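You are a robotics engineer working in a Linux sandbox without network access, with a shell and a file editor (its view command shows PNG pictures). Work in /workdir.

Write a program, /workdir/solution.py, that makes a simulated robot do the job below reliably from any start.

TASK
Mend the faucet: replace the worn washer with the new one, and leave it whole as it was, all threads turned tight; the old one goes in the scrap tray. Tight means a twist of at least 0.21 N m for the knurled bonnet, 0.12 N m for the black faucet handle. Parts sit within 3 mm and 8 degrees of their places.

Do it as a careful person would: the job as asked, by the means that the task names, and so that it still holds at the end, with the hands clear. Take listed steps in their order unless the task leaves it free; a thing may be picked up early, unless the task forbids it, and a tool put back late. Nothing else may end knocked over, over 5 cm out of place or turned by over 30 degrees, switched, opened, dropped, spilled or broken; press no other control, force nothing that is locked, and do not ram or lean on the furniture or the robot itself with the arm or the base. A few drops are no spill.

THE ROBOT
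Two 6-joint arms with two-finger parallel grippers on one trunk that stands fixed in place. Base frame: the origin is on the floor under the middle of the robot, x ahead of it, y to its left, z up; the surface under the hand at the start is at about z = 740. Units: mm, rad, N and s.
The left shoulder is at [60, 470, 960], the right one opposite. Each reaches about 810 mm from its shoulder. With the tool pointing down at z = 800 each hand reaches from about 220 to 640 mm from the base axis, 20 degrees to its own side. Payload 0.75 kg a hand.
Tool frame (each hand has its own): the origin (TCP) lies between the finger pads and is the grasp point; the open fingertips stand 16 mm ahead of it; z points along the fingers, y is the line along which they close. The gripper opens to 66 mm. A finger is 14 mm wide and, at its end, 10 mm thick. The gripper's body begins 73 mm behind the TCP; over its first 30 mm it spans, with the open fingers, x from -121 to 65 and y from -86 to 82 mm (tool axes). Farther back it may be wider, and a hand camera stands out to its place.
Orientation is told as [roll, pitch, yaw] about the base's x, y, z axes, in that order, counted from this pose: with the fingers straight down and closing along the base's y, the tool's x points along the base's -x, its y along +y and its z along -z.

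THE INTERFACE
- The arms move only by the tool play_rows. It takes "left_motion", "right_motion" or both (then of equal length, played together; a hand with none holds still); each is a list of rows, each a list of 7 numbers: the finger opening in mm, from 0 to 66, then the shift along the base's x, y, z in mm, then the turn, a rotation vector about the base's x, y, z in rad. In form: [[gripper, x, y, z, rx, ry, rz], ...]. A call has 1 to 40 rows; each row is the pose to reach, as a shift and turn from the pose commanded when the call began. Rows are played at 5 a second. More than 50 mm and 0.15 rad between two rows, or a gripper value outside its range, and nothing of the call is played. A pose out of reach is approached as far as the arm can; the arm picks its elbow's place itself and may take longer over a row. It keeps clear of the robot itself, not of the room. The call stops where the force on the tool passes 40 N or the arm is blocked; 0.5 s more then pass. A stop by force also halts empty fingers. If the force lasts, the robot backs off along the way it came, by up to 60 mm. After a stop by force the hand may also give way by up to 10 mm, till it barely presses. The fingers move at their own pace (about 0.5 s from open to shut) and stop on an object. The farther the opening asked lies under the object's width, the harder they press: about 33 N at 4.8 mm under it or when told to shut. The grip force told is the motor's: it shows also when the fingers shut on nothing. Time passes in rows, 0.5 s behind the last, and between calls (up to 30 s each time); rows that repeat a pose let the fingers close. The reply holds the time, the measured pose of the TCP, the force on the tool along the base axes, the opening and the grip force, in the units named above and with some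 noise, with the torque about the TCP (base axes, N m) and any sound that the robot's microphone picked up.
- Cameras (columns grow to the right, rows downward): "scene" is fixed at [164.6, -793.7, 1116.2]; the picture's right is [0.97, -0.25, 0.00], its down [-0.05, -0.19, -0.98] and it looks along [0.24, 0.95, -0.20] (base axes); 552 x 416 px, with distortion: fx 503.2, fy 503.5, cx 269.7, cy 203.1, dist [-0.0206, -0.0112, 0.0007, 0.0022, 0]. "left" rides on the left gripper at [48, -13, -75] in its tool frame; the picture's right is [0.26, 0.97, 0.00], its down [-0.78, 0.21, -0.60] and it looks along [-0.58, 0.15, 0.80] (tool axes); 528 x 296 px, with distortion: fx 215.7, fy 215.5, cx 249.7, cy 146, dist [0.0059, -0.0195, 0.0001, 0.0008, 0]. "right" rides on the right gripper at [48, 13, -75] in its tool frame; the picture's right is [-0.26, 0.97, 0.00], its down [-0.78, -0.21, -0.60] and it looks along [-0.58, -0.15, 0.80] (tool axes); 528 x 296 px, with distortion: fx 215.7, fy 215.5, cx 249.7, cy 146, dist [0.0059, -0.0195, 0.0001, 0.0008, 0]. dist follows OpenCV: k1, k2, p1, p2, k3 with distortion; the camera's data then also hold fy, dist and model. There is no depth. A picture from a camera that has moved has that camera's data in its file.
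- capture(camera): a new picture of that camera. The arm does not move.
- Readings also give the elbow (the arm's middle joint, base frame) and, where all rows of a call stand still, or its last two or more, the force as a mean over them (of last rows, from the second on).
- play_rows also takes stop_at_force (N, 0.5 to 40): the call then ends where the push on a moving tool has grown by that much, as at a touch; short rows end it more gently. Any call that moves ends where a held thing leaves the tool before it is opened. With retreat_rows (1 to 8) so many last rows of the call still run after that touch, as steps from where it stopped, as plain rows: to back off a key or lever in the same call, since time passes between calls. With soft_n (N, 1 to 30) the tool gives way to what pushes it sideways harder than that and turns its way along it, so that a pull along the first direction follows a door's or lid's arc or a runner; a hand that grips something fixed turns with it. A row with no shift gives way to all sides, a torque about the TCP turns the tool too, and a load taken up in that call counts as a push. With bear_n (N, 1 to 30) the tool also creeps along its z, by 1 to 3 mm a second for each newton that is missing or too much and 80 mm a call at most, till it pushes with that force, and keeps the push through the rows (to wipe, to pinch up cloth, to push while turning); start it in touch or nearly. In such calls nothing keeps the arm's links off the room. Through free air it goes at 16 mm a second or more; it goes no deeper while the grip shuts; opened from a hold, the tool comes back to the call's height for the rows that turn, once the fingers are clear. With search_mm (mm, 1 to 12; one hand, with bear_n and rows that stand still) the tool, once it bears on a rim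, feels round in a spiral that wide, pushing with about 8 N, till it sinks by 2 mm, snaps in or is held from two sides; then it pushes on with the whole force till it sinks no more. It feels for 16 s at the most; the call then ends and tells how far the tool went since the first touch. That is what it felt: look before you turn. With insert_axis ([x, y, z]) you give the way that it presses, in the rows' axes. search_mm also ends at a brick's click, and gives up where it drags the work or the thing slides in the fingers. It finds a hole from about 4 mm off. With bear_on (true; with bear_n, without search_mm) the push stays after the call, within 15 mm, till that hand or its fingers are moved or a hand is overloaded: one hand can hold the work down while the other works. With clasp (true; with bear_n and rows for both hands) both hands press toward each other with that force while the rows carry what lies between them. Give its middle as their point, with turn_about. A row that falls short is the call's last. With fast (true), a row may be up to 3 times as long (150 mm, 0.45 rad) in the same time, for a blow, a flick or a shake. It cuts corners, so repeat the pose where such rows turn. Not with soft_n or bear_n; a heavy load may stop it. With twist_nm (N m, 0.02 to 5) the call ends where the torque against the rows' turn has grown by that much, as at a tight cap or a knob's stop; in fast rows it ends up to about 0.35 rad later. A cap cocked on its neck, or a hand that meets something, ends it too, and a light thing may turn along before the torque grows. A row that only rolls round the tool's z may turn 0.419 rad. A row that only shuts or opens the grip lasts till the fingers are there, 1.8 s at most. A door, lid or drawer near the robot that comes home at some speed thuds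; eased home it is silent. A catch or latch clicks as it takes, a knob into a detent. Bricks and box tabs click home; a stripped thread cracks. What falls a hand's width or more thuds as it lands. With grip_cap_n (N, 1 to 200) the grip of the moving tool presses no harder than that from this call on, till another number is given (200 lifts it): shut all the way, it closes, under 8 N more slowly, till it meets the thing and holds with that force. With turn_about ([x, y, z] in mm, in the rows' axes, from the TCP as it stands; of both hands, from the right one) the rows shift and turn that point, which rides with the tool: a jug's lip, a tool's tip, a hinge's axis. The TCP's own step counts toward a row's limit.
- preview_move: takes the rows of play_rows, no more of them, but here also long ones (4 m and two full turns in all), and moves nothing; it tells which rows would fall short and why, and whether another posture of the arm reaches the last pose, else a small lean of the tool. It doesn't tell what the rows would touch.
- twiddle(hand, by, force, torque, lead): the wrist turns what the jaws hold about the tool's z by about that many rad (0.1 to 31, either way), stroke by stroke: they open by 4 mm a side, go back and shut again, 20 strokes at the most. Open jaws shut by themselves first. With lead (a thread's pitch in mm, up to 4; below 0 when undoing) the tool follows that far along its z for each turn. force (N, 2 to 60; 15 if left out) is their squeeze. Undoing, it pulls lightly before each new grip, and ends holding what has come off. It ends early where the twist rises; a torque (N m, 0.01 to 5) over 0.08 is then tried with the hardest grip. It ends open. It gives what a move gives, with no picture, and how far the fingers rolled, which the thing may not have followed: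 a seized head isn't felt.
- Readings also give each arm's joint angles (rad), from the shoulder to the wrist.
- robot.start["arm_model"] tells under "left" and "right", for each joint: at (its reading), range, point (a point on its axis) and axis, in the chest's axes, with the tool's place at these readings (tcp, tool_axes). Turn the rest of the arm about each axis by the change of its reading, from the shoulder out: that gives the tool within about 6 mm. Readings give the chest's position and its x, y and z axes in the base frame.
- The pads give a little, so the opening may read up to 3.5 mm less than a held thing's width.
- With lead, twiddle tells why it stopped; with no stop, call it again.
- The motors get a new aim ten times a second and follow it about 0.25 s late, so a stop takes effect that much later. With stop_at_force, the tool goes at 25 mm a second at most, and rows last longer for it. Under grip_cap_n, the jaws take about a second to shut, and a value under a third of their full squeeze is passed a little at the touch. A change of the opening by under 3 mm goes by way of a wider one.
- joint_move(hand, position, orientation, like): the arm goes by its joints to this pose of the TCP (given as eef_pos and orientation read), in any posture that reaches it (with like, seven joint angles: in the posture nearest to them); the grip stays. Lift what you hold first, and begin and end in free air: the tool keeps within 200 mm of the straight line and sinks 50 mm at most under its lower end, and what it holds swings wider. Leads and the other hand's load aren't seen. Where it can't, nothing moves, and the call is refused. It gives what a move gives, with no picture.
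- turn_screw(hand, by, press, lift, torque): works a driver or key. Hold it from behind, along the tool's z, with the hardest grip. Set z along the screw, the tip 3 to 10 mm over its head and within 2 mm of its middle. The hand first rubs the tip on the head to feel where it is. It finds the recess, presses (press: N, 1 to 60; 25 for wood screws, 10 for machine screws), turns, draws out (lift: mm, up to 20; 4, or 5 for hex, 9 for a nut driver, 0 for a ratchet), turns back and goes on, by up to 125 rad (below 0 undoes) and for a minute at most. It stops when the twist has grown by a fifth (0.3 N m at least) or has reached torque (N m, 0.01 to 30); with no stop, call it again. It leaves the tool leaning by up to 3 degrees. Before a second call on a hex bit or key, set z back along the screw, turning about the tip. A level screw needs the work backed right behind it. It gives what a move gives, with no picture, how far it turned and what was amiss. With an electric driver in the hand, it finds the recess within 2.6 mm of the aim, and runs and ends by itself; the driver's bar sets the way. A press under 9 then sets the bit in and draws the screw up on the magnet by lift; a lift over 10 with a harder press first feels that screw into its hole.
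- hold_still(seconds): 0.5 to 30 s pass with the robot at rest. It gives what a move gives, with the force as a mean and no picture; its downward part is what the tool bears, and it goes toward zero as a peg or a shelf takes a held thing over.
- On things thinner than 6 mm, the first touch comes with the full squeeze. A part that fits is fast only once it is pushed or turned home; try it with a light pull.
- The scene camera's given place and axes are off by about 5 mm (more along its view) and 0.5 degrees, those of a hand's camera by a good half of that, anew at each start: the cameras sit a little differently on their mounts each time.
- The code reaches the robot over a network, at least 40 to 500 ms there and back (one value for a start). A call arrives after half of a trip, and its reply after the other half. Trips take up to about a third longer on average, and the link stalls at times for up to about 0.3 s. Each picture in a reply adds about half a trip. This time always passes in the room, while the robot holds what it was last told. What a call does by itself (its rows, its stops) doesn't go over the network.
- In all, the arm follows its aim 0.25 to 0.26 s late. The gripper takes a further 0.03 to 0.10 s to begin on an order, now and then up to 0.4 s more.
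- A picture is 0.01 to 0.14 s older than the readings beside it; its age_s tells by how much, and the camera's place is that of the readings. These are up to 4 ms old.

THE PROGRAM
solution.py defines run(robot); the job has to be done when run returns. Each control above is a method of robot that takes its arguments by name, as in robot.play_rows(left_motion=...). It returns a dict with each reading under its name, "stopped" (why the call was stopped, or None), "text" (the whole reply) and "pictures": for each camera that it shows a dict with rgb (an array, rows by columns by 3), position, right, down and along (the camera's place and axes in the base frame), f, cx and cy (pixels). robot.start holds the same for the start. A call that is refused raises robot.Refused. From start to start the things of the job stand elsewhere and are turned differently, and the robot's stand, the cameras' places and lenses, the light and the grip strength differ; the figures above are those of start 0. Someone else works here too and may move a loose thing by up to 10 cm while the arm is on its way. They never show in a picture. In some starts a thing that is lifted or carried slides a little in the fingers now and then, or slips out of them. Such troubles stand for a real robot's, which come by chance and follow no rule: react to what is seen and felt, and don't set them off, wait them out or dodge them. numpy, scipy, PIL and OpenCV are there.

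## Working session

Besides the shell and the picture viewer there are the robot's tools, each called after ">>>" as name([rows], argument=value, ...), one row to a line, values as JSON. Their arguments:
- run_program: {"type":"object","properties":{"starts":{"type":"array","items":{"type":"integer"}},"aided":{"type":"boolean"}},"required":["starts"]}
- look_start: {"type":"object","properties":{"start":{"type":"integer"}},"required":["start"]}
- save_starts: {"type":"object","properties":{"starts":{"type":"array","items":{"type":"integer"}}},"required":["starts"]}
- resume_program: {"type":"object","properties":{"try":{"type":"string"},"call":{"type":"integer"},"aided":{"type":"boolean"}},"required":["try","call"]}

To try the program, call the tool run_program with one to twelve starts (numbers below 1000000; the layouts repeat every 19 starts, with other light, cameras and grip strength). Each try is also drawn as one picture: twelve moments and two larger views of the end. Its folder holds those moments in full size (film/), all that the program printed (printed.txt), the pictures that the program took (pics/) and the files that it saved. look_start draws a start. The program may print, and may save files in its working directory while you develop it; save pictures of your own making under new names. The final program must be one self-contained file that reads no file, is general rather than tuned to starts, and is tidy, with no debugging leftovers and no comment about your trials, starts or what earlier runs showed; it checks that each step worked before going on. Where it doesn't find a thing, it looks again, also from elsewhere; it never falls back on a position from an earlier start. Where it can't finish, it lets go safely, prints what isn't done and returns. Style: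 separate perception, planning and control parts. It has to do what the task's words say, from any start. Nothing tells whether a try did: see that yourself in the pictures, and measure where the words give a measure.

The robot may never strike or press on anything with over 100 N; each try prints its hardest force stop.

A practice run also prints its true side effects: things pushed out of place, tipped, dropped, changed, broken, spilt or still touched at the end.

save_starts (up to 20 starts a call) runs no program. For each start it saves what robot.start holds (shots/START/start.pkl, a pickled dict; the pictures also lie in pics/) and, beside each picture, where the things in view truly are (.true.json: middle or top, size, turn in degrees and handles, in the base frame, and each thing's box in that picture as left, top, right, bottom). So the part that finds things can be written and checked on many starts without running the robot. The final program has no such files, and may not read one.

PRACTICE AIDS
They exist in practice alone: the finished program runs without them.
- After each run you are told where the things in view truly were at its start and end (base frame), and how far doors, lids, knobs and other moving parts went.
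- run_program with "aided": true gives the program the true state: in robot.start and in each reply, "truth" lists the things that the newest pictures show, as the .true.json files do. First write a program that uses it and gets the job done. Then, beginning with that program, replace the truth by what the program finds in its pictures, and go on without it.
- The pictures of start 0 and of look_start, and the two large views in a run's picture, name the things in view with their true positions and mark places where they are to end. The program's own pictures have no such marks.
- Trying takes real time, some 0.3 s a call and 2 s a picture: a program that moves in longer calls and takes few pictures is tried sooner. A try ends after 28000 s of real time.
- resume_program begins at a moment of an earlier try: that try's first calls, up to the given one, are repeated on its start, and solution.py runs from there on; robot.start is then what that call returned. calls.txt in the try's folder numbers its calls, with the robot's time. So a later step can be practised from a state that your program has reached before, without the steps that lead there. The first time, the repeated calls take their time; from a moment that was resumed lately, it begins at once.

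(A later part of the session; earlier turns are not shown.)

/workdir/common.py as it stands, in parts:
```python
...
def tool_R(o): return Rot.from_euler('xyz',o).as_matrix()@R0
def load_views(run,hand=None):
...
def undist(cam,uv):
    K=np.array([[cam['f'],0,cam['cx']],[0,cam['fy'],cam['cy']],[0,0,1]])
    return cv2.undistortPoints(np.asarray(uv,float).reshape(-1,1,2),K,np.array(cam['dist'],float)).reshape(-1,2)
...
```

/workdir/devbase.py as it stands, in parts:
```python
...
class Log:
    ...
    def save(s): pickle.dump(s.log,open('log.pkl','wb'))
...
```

```bash
cd /workdir; python3 -c "
from common import *
np.set_printoptions(linewidth=200,suppress=True)
log=pickle.load(open('runs/004_start10/log.pkl','rb'))
rad=np.array([390,300,0.]); rad/=np.linalg.norm(rad); tan=np.array([-rad[1],rad[0],0]); B=np.array([tan,rad,[0,0,1]])
c=np.zeros(3); p0=None
for i,(n,kw,d) in enumerate(log):
    if i<3 or 'time_s' not in d: continue
    if p0 is None: p0=np.array(d['right_eef_pos'])
    elif n=='play_rows': c+=kw['right_motion'][-1][1:4]
    if i>8 and i<67 and i%2: continue
    print(i,n[:4],np.round(B@c,1),np.round(B@(d['right_eef_pos']-p0),1),d['right_orientation'],np.round(B@d['right_wrist_force'],1),np.round(np.array(d['right_joint angles'])*1000).astype(int)[[0,1,3,4,5,6]])
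V,log=load_views('003_start10','right')
for v in V[:30:2]:
    p=np.array(v['rd']['right_eef_pos']);R=tool_R(v['rd']['right_orientation'])
    print(np.round(v['position']-p-R@[48.2,13,-74.7],1),v['rd']['chest position'],end='; ')
"; grep -m3 want runs/004_start10/printed.txt
```

```text
3 play [0. 0. 0.] [0. 0. 0.] [0.003, 0.005, 0.503] [ -0.4 -13.8   0.4] [ 660  534 1333    5 1278  155]
4 hold [0. 0. 0.] [-0.1  0.4  0.1] [0.003, 0.003, 0.503] [ -0.2 -12.2   1. ] [ 660  534 1333    5 1278  155]
5 hold [0. 0. 0.] [-0.3  0.7  0.3] [0.003, 0.002, 0.502] [  0.2 -10.9   0.5] [ 660  536 1332    5 1278  155]
6 hold [0. 0. 0.] [-0.3  0.9  0.4] [0.003, 0.002, 0.502] [ -0.  -10.6   1.4] [ 660  536 1330    5 1278  155]
7 hold [0. 0. 0.] [-0.4  1.2  0.4] [0.003, 0.0, 0.502] [ 0.1 -9.6  0.6] [ 660  536 1330    3 1276  155]
8 play [1.5 0.  0. ] [-0.2  1.5  0.4] [0.003, 0.0, 0.502] [-1.5 -7.4  0.7] [ 660  536 1330    3 1276  155]
10 play [ 4.5 -0.   0. ] [2.6 1.6 0.5] [0.003, 0.0, 0.504] [ 0.3 -6.7  0.5] [ 667  536 1328    3 1276  161]
12 play [7.5 0.  0. ] [5.9 1.9 0.3] [0.003, 0.0, 0.504] [-0.1 -8.3  0. ] [ 672  538 1328    3 1276  168]
14 play [ 4.5 -0.   0. ] [5.1 2.2 0.2] [0.003, -0.002, 0.504] [-0.  -4.4  1.1] [ 672  538 1328    3 1276  166]
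16 play [ 1.5 -0.   0. ] [1.2 2.2 0.1] [0.003, -0.002, 0.504] [ 0.4 -1.7  2.6] [ 663  538 1326    3 1274  157]
18 play [-1.5 -0.   0. ] [-0.8  2.4 -0.1] [0.003, -0.002, 0.504] [ 0.3 -4.6  1. ] [ 660  539 1326    3 1274  154]
20 play [-4.5 -0.   0. ] [-3.3  2.5 -0.4] [0.003, -0.002, 0.504] [ 0.4 -2.3  1.8] [ 654  539 1326    3 1274  148]
22 play [-7.5 -0.   0. ] [-7.4  2.5 -0.3] [0.003, -0.002, 0.504] [ 0.8 -1.3  2.1] [ 646  539 1326    3 1274  141]
24 play [-4.5  0.   0. ] [-7.4  2.6 -0.5] [0.003, -0.002, 0.504] [-0.9  0.5  2.7] [ 646  539 1326    3 1274  141]
26 play [-1.5  0.   0. ] [-3.8  2.5 -0.9] [0.003, -0.002, 0.503] [-0.5  2.4  2.3] [ 653  539 1326    3 1274  148]
28 play [-0.   1.5  0. ] [-2.4  2.3 -0.9] [0.003, -0.002, 0.503] [ 0.7 -6.7 -0.9] [ 656  539 1326    3 1274  152]
30 play [0.  4.5 0. ] [-2.4  5.5 -1.2] [0.003, -0.002, 0.503] [ -0.3 -15.1  -2.4] [ 656  550 1311    3 1279  152]
32 play [-0.   7.5  0. ] [-2.1  8.2 -0.6] [0.003, -0.004, 0.503] [ -0.1 -17.2  -2.4] [ 656  559 1293    3 1286  152]
34 play [0.  4.5 0. ] [-1.6  8.3 -0.6] [0.003, -0.004, 0.503] [0.3 4.8 1.9] [ 658  559 1293    3 1286  154]
36 play [0.  1.5 0. ] [-1.7  5.8 -3.5] [0.002, 0.004, 0.502] [-0.8 12.2  1.9] [ 658  559 1304    3 1283  154]
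38 play [ 0.  -1.5  0. ] [-1.7  1.4 -9.4] [0.0, 0.016, 0.503] [-0.  19.  -1.6] [ 658  559 1326    3 1274  154]
40 play [ 0.  -4.5  0. ] [ -1.7  -1.2 -10.5] [0.0, 0.018, 0.503] [-1.1 19.2 -1.6] [ 658  552 1340    3 1267  154]
42 play [ 0.  -7.5  0. ] [-1.6 -4.1 -9.8] [0.0, 0.018, 0.503] [-1.9 19.2 -1.8] [ 658  541 1358    3 1260  154]
44 play [-0.  -4.5  0. ] [-1.5 -4.2 -9.5] [0.0, 0.016, 0.503] [-0.1  3.1 -4.9] [ 658  539 1358    3 1260  154]
46 play [-0.  -1.5  0. ] [-1.5 -0.9 -5. ] [0.002, 0.007, 0.503] [  0.5 -10.3  -4. ] [ 658  539 1342    3 1267  154]
48 play [-0.  -0.   1.5] [-1.4  1.2 -1.9] [0.002, 0.004, 0.502] [ -0.4 -11.8  -2.4] [ 658  539 1330    3 1276  154]
50 play [-0.  -0.   4.5] [-1.3  0.7 -0.9] [0.002, 0.007, 0.504] [  0.4 -10.5  -3.7] [ 658  539 1328    3 1281  154]
52 play [-0.  -0.   7.5] [-1.5  1.3  1.7] [0.002, 0.007, 0.504] [-0.6 -9.9 -4.2] [ 658  539 1319    3 1292  154]
54 play [-0.  -0.   4.5] [-1.3  2.3  2. ] [0.002, 0.004, 0.504] [-0.3  1.2  1. ] [ 658  539 1318    3 1288  154]
56 play [-0.  -0.   1.5] [-1.4  3.3  1.6] [0.004, -0.003, 0.504] [-0.1  5.7  3.7] [ 658  539 1318    3 1281  154]
58 play [-0.  -0.  -1.5] [-1.3  3.9  1.1] [0.004, -0.007, 0.505] [-0.1  4.9  3.2] [ 658  539 1319    3 1276  154]
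60 play [-0.  -0.  -4.5] [-1.4  3.5 -1.5] [0.004, -0.007, 0.505] [-0.4  5.3  4.8] [ 658  541 1328    3 1265  154]
62 play [-0.  -0.  -7.5] [-1.4  3.7 -3.3] [0.003, -0.01, 0.505] [0.2 4.  3.4] [ 658  541 1333    3 1255  154]
64 play [-0.  -0.  -4.5] [-1.3  3.5 -3.7] [0.003, -0.009, 0.505] [-0.1 -7.   0.4] [ 658  541 1333    3 1257  154]
66 play [-0.  -0.  -1.5] [-1.5  1.8 -3.6] [0.002, 0.0, 0.504] [ -0.4 -10.3  -2.7] [ 658  543 1333    3 1267  154]
67 play [-0. -0.  0.] [-1.5  1.3 -3.4] [0.002, 0.003, 0.504] [  0.4 -12.6  -2.6] [ 658  543 1332    3 1271  154]
68 play [-0. -0.  0.] [-1.   1.5 -5.3] [0.001, 0.011, 0.503] [ 0.9  3.8 -1.5] [ 660  550 1326    3 1276  154]
69 hold [-0. -0.  0.] [-1.1  1.6 -5.1] [0.001, 0.009, 0.503] [ 0.3  2.9 -1.4] [ 660  548 1326    3 1276  154]
70 play [-0. -0.  0.] [-1.1  1.7 -4.3] [0.002, 0.005, 0.505] [0.5 3.5 0.5] [ 660  546 1328    3 1274  154]
71 hold [-0. -0.  0.] [-1.1  1.7 -4.2] [0.002, 0.005, 0.505] [ 0.   2.8 -1.4] [ 660  546 1328    3 1274  154]
72 play [-0. -0.  0.] [-1.4  2.3 -4.3] [0.002, 0.005, 0.503] [-0.7 -2.3 -2.1] [ 658  548 1326    3 1272  154]
73 hold [-0. -0.  0.] [-1.4  2.3 -4.1] [0.002, 0.005, 0.503] [-0.5 -2.8 -1.5] [ 658  548 1326    3 1272  154]
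[ 0.3 -0.3  0.1] [0.1, -0.1, 960.0]; [ 0.  -0.5 -0. ] [0.1, -0.1, 960.0]; [ 0.5 -0.5 -0.1] [0.1, -0.1, 960.0]; [ 0.8 -0.2 -0.2] [0.1, -0.1, 960.0]; [0.8 0.  0.1] [0.1, -0.1, 960.0]; [ 0.7 -0.2  0. ] [0.1, -0.1, 960.0]; [ 0.2 -0.3  0. ] [0.1, -0.1, 960.0]; [ 0.5 -0.6  0.3] [0.1, -0.1, 960.0]; [ 0.5 -0.6  0.2] [0.1, -0.1, 960.0]; [ 0.6 -0.5  0.1] [0.1, -0.1, 960.0]; [ 0.5 -0.5  0.1] [0.1, -0.1, 960.0]; [ 1.2 -0.1  0.3] [0.1, -0.1, 960.0]; [ 0.6 -0.2  0.4] [0.1, -0.1, 960.0]; [ 0.9 -0.2  0.3] [0.1, -0.1, 960.0]; [0.8 0.  0.3] [0.1, -0.1, 960.0];    want [ 250  330 1050] got [250.3, 330.8, 1054.1] [-0.001, 0.005, 0.002] F [6.7, -5.6, 3.6] [0.28, 0.16, 0.02] w 66.4 0.1 q [0.628, -0.405, 0.0, 1.995, 0.003, 1.557, 0.628]
   want [ 370 -160 1000] got [368.2, -164.0, 998.4] [0.002, 0.007, 0.496] F [-8.6, -9.0, -2.7] [-0.29, 0.19, -0.01] w 66.0 0.0 q [0.78, 0.272, 0.0, 1.415, 0.003, 1.463, 0.284]
   want [ 450 -170  900] got [446.5, -168.6, 900.2] [0.003, 0.005, 0.503] F [-10.7, -8.7, 0.4] [-0.11, 0.33, -0.02] w 66.0 0.1 q [0.66, 0.534, 0.0, 1.333, 0.005, 1.278, 0.155]
```

```bash
cd /workdir; cat > fric.py <<'EOF'
from common import *
import sys
np.set_printoptions(linewidth=200,suppress=True,precision=3)
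IDX=[0,1,3,4,5,6]
def fk(am,q):
    R=np.eye(3);t=np.zeros(3);ax=[];pt=[]
    for k,j in enumerate(IDX):
        a=np.array(am['axis'][j]);a=a/np.linalg.norm(a);p=np.array(am['point'][j])+[0,0,960]
        ax.append(R@a);pt.append(R@p+t); Q=Rot.from_rotvec(a*(q[k]-am['at'][j])).as_matrix(); t=t+R@(p-Q@p); R=R@Q
    p=R@(np.array(am['tcp'])+[0,0,960])+t; ax=np.array(ax)
    return p,R@np.array(am['tool_axes']).T,np.r_[np.cross(ax,p-np.array(pt)).T,ax.T]
def ik(am,p,R,q):
    for _ in range(8):
        p0,R0_,J=fk(am,q); q=q+np.linalg.solve(J,np.r_[p-p0,Rot.from_matrix(R@R0_.T).as_rotvec()])
    return q
if __name__=='__main__':
  from PIL import Image
  img=np.full((300*3,300*6,3),255,np.uint8)
  for ri,run in enumerate(['003_start2','003_start10','004_start10']):
    log=pickle.load(open(f'runs/{run}/log.pkl','rb')); am=log[0][2]['arm_model']['right']
    pc=np.array(log[0][2]['right_eef_pos']); Rc=tool_R(log[0][2]['right_orientation']); E=[];T=[];FKe=[]
    for i,(n,kw,d) in enumerate(log[:80]):
        if 'time_s' not in d: continue
        if 'right_motion' in kw:
            row=kw['right_motion'][-1]; pc=pc+row[1:4]; Rc=Rot.from_rotvec(row[4:]).as_matrix()@Rc
        q=np.array(d['right_joint angles'])[IDX]; p,R,J=fk(am,q); FKe.append(np.r_[p-d['right_eef_pos'],1000*Rot.from_matrix(R@tool_R(d['right_orientation']).T).as_rotvec()])
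        qm=ik(am,np.array(d['right_eef_pos']),tool_R(d['right_orientation']),q); qc=ik(am,pc,Rc,q)
        E.append(qc-qm); T.append(J.T@np.r_[np.array(d.get('right_mean force',d['right_wrist_force']))/1000,d['right_torque']])
    E=np.array(E);T=np.array(T); print(run,'fk err',np.mean(FKe,0),np.std(FKe,0))
    for j in range(6):
        k=np.polyfit(E[:,j],T[:,j],1); print(j,'K',k,'res',np.std(T[:,j]-np.polyval(k,E[:,j])).round(3),'e range',np.percentile(E[:,j],[3,97])*1000,'tau',np.percentile(T[:,j],[3,97]))
        for e,t in zip(E[:,j],T[:,j]): cv2.circle(img,(int(300*j+150+e*6000),int(300*ri+150-t*(30 if j in(1,2) else 250))),2,(0,0,200),-1)
        cv2.line(img,(300*j+150,300*ri+10),(300*j+150,300*ri+290),(0,0,0)); cv2.line(img,(300*j+10,300*ri+150),(300*j+290,300*ri+150),(0,0,0))
  Image.fromarray(img).resize((1350,675)).save('v/m.png')
EOF
python3 fric.py
```

```text
003_start2 fk err [ 0.091 -0.073  0.008 -0.278  0.132  0.033] [0.271 0.284 0.361 0.943 1.119 0.95 ]
0 K [-14.675   0.108] res 0.387 e range [-7.311 11.054] tau [-0.25   1.093]
1 K [-10.89    0.347] res 1.151 e range [-28.95   16.139] tau [-1.599  2.223]
2 K [-41.369  -0.229] res 3.098 e range [-33.193  23.856] tau [-4.582  4.365]
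3 K [-0.775 -0.036] res 0.175 e range [-33.416  16.321] tau [-0.384  0.266]
4 K [-11.794  -0.188] res 2.225 e range [-40.575  14.203] tau [-3.984  3.198]
5 K [0.115 0.012] res 0.054 e range [-9.675 33.224] tau [-0.077  0.13 ]
003_start10 fk err [-0.084  0.083  0.035 -0.048 -0.129  0.344] [0.284 0.268 0.403 0.891 1.06  1.13 ]
0 K [-10.309   0.028] res 0.46 e range [-6.231  7.554] tau [-0.402  1.248]
1 K [14.326  0.614] res 1.615 e range [-52.162  15.454] tau [-2.265  3.111]
2 K [-52.06   -0.262] res 3.622 e range [-38.682  51.155] tau [-5.117  5.067]
3 K [-2.214 -0.072] res 0.218 e range [-29.764  13.701] tau [-0.597  0.275]
4 K [24.89 -0.13] res 3.042 e range [-43.195  18.032] tau [-5.14   4.443]
5 K [0.755 0.014] res 0.045 e range [-7.723 30.038] tau [-0.065  0.103]
004_start10 fk err [ 0.098  0.035  0.223  0.271 -0.268 -0.731] [0.238 0.234 0.38  0.804 0.947 1.099]
0 K [-34.765   0.012] res 0.255 e range [-1.655  4.937] tau [-0.621  0.365]
1 K [-0.614  0.191] res 1.177 e range [-20.511  12.333] tau [-1.987  2.259]
2 K [-324.008   -4.994] res 1.479 e range [-28.726  -1.127] tau [-4.819  4.614]
3 K [-17.742  -0.094] res 0.111 e range [-7.094 -4.064] tau [-0.2    0.208]
4 K [236.544  -0.997] res 1.452 e range [ 0.05  13.107] tau [-3.481  3.02 ]
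5 K [-6.776  0.035] res 0.024 e range [0.    5.721] tau [-0.03   0.069]
```

View /workdir/v/m.png

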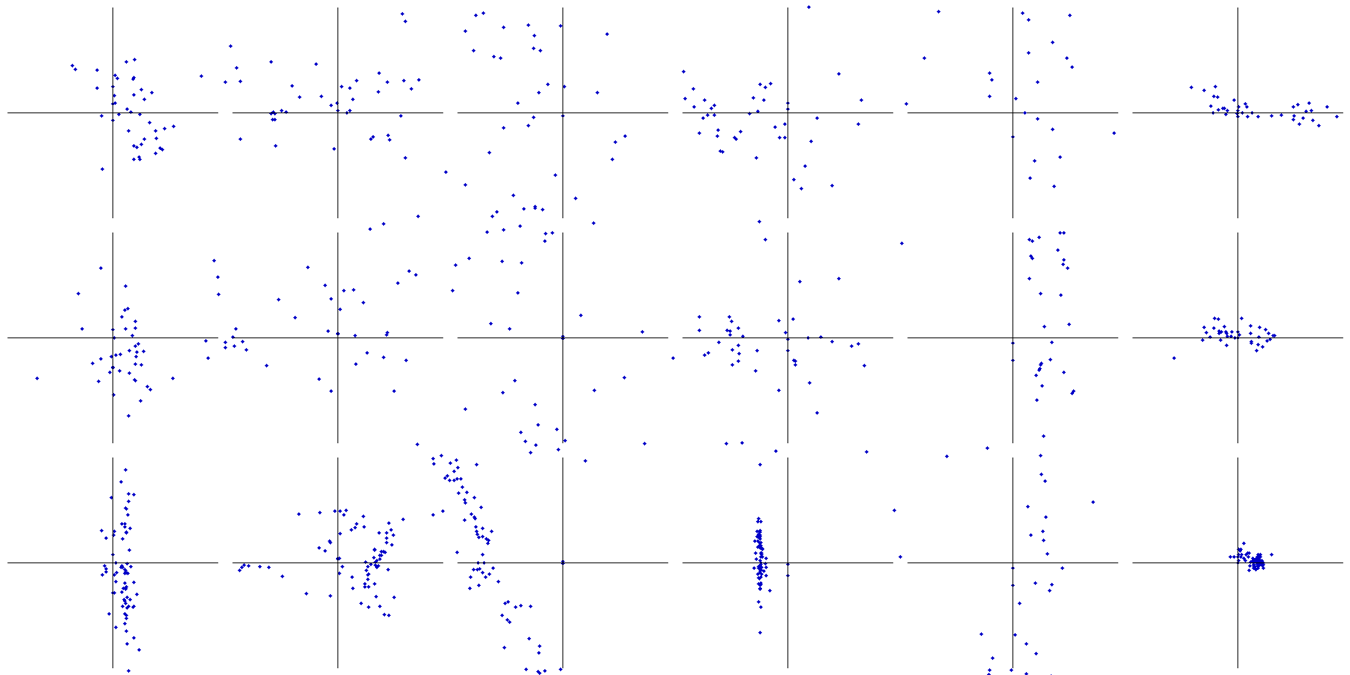

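```bash
cd /workdir; python3 -c "
from fric import *
for i in range(0,19,2):
    s=pickle.load(open(f'shots/{i}/start.pkl','rb'))
    for h in ('right',):
        v=s['pictures'][h]; p=np.array(s[h+'_eef_pos']);R=tool_R(s[h+'_orientation']); am=s['arm_model'][h]
        Ra=np.array(am['tool_axes']).T; pa=np.array(am['tcp'])+[0,0,960]
        print(i,R.T@(v['position']-p),Ra.T@(v['position']-pa),Ra.T@v['along'],Ra.T@v['right'],p-pa,s['chest position'],v['f'],v['cx'],v['cy'],v['dist'][:2])
s=pickle.load(open(f'shots/1/start.pkl','rb'));v=s['pictures']['left'];am=s['arm_model']['left'];Ra=np.array(am['tool_axes']).T; pa=np.array(am['tcp'])+[0,0,960];print(Ra.T@(v['position']-pa),Ra.T@v['along'],Ra.T@v['right'])
for run in ('003_start2','003_start10'):
  V,log=load_views(run,'right'); am=log[0][2]['arm_model']['right']; A=[];b=[]
  for v in V[:36]:
    p=np.array(v['rd']['right_eef_pos']);R=tool_R(v['rd']['right_orientation'])
    A.append(np.c_[R,np.eye(3)]); b.append(v['position']-p)
  x=np.linalg.lstsq(np.vstack(A),np.hstack(b),rcond=None)[0]; print(x,(np.array(A)@x-b).std(0))
V,log=load_views('004_start10','right')
for v in V:
    p=np.array(v['rd']['right_eef_pos']);R=tool_R(v['rd']['right_orientation']); print(v['position']-p-R@[48.15,13,-74.8])
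"
```

```text
0 [ 48.018  12.991 -74.988] [ 48.166  13.151 -74.917] [-0.575 -0.153  0.804] [-0.257  0.966 -0.   ] [-0.2  0.1 -0.1] [0.0, -0.0, 960.0] 215.7 249.7 146.0 [ 0.006 -0.019]
2 [ 48.606  13.041 -75.12 ] [ 48.58   13.273 -74.87 ] [-0.578 -0.153  0.802] [-0.256  0.967 -0.   ] [ 0.1  0.2 -0.2] [-0.1, 0.2, 960.2] 215.7 249.7 146.0 [ 0.006 -0.019]
4 [ 47.311  12.691 -74.961] [ 47.464  12.752 -74.792] [-0.578 -0.154  0.801] [-0.257  0.966 -0.   ] [-0.2  0.1 -0.2] [-0.3, 0.1, 960.0] 215.7 249.7 146.0 [ 0.006 -0.019]
6 [ 48.153  13.44  -74.842] [ 48.115  13.484 -74.876] [-0.577 -0.152  0.802] [-0.256  0.967 -0.001] [0.  0.1 0. ] [-0.0, 0.1, 960.0] 215.7 249.7 146.0 [ 0.006 -0.019]
8 [ 47.946  12.673 -74.715] [ 47.917  12.745 -74.722] [-0.577 -0.152  0.802] [-0.257  0.966 -0.002] [0. 0. 0.] [-0.0, -0.1, 959.7] 215.7 249.7 146.0 [ 0.006 -0.019]
10 [ 47.896  12.716 -74.842] [ 47.756  12.433 -74.716] [-0.578 -0.153  0.801] [-0.256  0.967  0.   ] [ 0.2 -0.2 -0.1] [0.1, -0.1, 960.0] 215.7 249.7 146.0 [ 0.006 -0.019]
12 [ 47.983  12.448 -74.621] [ 47.99   12.307 -74.621] [-0.576 -0.153  0.803] [-0.258  0.966 -0.001] [ 0.  -0.1  0. ] [-0.2, -0.1, 960.1] 215.7 249.7 146.0 [ 0.006 -0.019]
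14 [ 48.577  12.321 -74.985] [ 48.569  12.311 -74.889] [-0.576 -0.152  0.803] [-0.256  0.967 -0.   ] [ 0.   0.  -0.1] [0.0, -0.0, 960.0] 215.7 249.7 146.0 [ 0.006 -0.019]
16 [ 47.706  12.39  -74.754] [ 47.834  12.449 -74.713] [-0.577 -0.153  0.802] [-0.257  0.966 -0.   ] [-0.2  0.1 -0.1] [0.1, -0.1, 960.1] 215.7 249.7 146.0 [ 0.006 -0.019]
18 [ 47.438  13.007 -73.937] [ 47.572  13.068 -73.924] [-0.576 -0.153  0.803] [-0.257  0.966 -0.   ] [-0.1  0.1  0. ] [-0.0, -0.0, 960.0] 215.7 249.7 146.0 [ 0.006 -0.019]
[ 48.34  -12.656 -74.664] [-0.578  0.153  0.802] [ 0.256  0.967 -0.   ]
[ 48.268  12.76  -74.518  -0.327   0.357   0.244] [0.147 0.171 0.169]
[ 48.221  12.667 -74.575   0.425  -0.135   0.241] [0.181 0.148 0.13 ]
[ 0.255 -0.283  0.042]
[ 0.552 -0.428 -0.366]
```

```bash
cd /workdir; python3 -c "
from common import *
from PIL import Image, ImageDraw
ims=[]
for i in (81,86):
    a=np.array(Image.open(f'runs/003_start2/pics/{i:03d}_right.png').convert('RGB'))
    im=Image.fromarray((255*(a/255.)**.5).astype(np.uint8)).resize((528*3,296*3),Image.BICUBIC).crop((0,150,1584,888)); d=ImageDraw.Draw(im)
    for x in range(0,528,50):
        for y in range(50,296,50): d.ellipse((x*3,y*3-150,x*3+3,y*3+3-150),fill='lime'); d.text((x*3+4,y*3-150),f'{x},{y}',fill='lime')
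    ims.append(np.array(im))
Image.fromarray(np.vstack(ims)).save('v/m.png')
"
```

```text
(no output)
```

View /workdir/v/m.png

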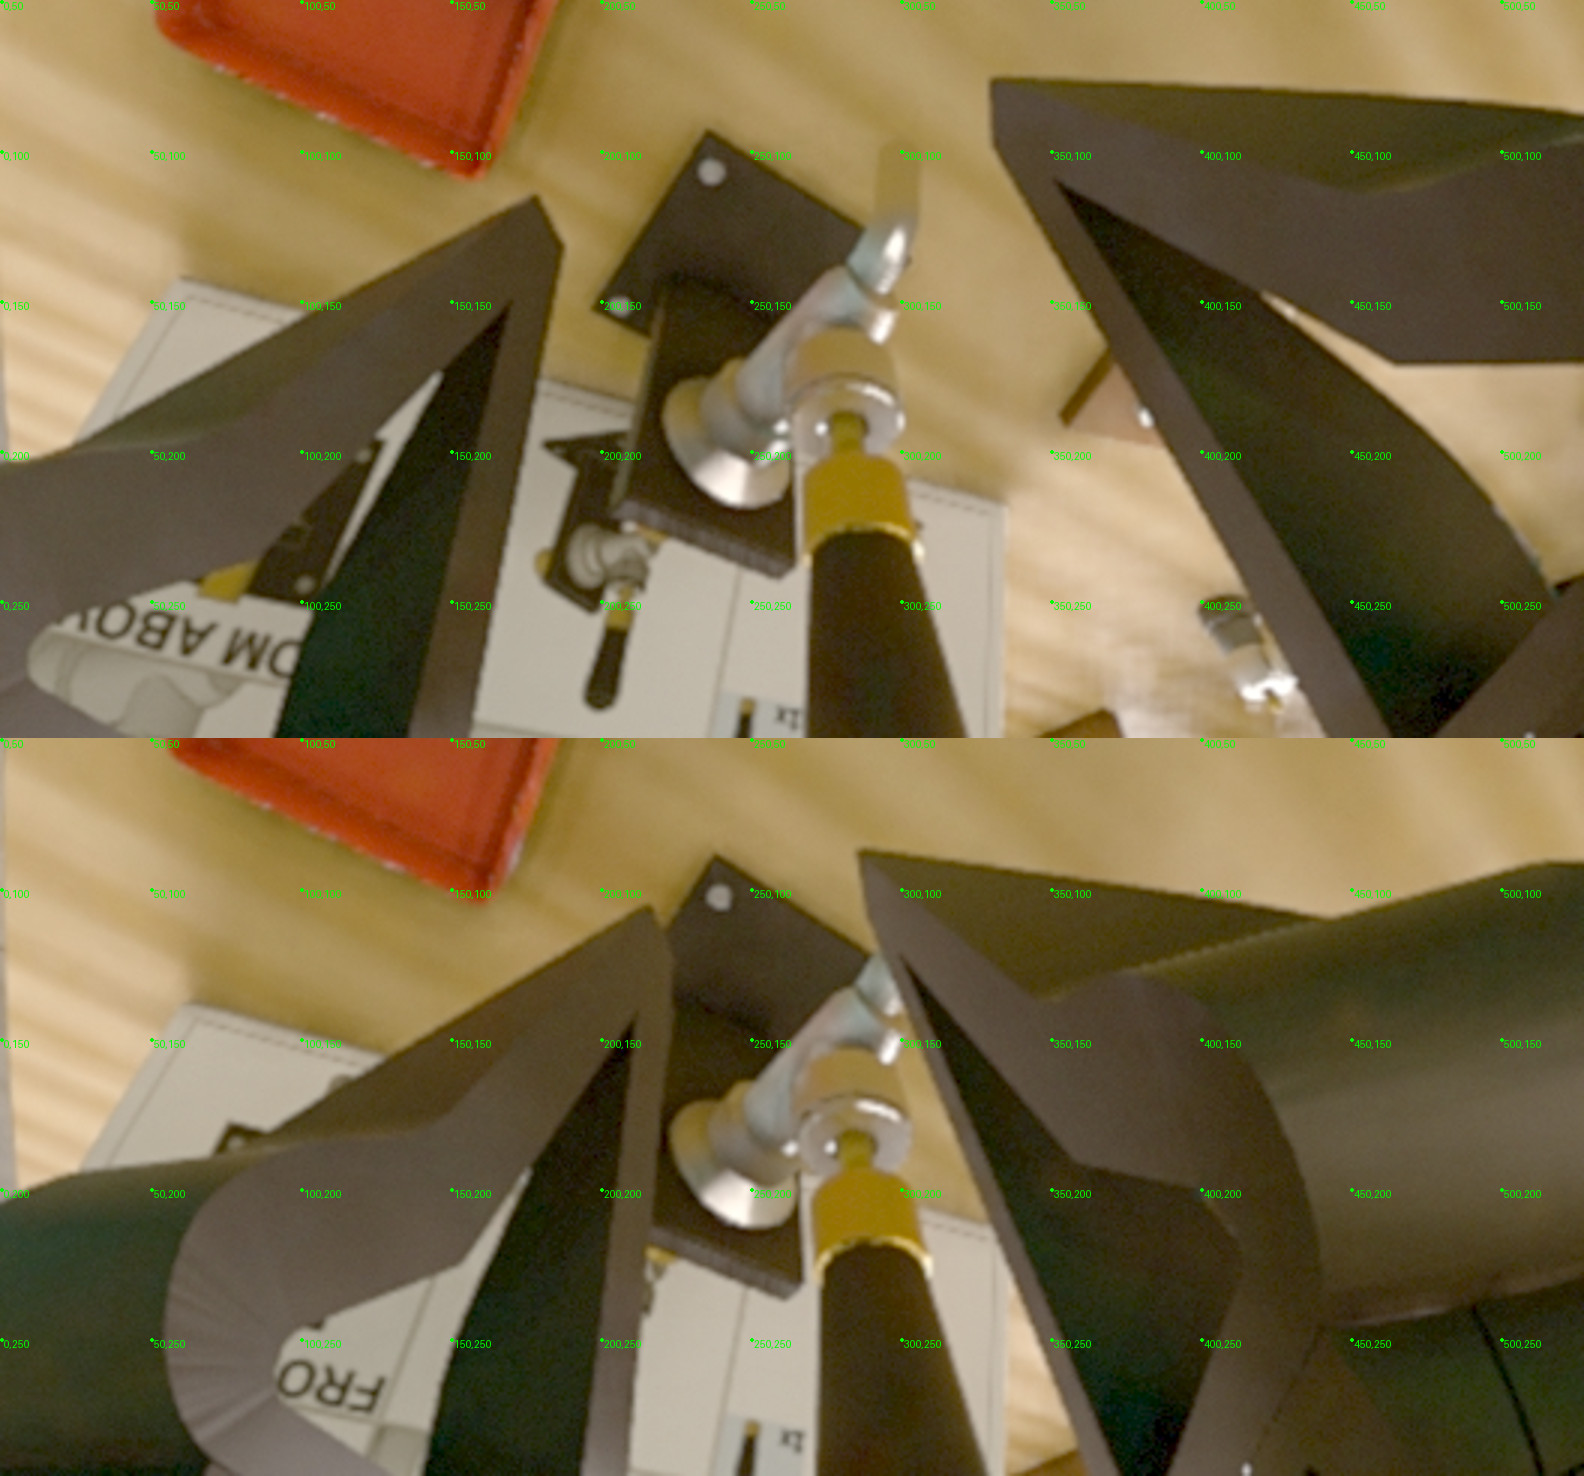

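```bash
cd /workdir; python3 -c "
from fric import *
V,log=load_views('003_start2','right'); v=V[1]
c=np.array([48.2,13,-74.7])+[-3,-3.2,.9]
al=np.array([-.5772,-.153,.802]); ri=np.array([-.2563,.9666,0]); dn=np.cross(al,ri); Rm=Rot.from_rotvec(np.radians([-.18,.05,.05])).as_matrix()@np.array([ri,dn,al]).T
def ray(u): return Rm@np.r_[undist(v,u)[0],1]
def ony(u,y): d=ray(u); return c+d*(y-c[1])/d[1]
def tri(us,ys):
    A=np.zeros((3,3));b=np.zeros(3)
    for u,y in zip(us,ys):
        d=ray(u);d/=np.linalg.norm(d);Q=np.eye(3)-np.outer(d,d);A+=Q;b+=Q@(c-[0,y,0])
    return np.linalg.solve(A,b)
print('L tip',tri([(178,115.3),(216.3,105.7)],[-33,-15]),tri([(187.3,131.7),(224,123.7)],[-33,-15]))
print('R tip',tri([(330,76.3),(286,87.3)],[33,15]),tri([(330.7,98.3),(288.3,107)],[33,15]))
print([ony(u,-33) for u in [(178,115.3),(187.3,131.7),(157.3,294.7),(170,200),(24.7,196.3),(81,191),(0,205)]])
print([ony(u,33) for u in [(330,76.3),(330.7,98.3),(441.3,295.3),(466.3,82.7),(450,113),(527,95)]])
print([ony(u,-15) for u in [(216.3,105.7),(224,123.7),(209.3,294.7),(147,174),(85,187),(55,240)]])
print([ony(u,15) for u in [(286,87.3),(288.3,107),(361.3,294.7),(345,137),(380,126),(440,240)]])
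print('drum',ray((515,91)),ray((380,126)),ray((0,203)),ray((85,186)),ray((445,109)), ray((466.3,82.7)),ray((24.7,196.3)),c)
"
```

```text
L tip [ 8.86   0.504 11.119] [-0.285  0.83  11.038]
R tip [ 8.273  0.957 13.388] [-0.486  0.396 11.877]
[array([  8.428, -33.   ,  12.13 ]), array([ -1.055, -33.   ,  12.794]), array([-15.117, -33.   , -50.301]), array([ -6.402, -33.   , -23.797]), array([ 28.301, -33.   , -50.757]), array([ 21.155, -33.   , -43.336]), array([ 30.039, -33.   , -53.982])]
[array([ 9.728, 33.   ,  9.931]), array([ 0.024, 33.   , 10.344]), array([ -9.196,  33.   , -58.735]), array([ 29.504,  33.   , -48.506]), array([ 24.622,  33.   , -47.459]), array([ 31.275,  33.   , -55.746])]
[array([  8.106, -15.   ,  12.879]), array([ -1.99 , -15.   ,  13.895]), array([-10.17 , -15.   , -53.434]), array([ 23.659, -15.   , -45.569]), array([ 31.187, -15.   , -55.425]), array([ 30.199, -15.   , -61.926])]
[array([14.02, 15.  , -0.16]), array([ 3.034, 15.   ,  5.819]), array([ 13.824,  15.   , -64.043]), array([ 33.164,  15.   , -58.667]), array([ 37.604,  15.   , -63.936]), array([ 35.558,  15.   , -69.285])]
drum [-0.7    1.149  0.959] [-0.66   0.452  0.857] [-0.48  -1.373  0.643] [-0.524 -0.932  0.694] [-0.677  0.766  0.904] [-0.607  0.897  0.978] [-0.487 -1.233  0.664] [ 45.2   9.8 -73.8]
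```

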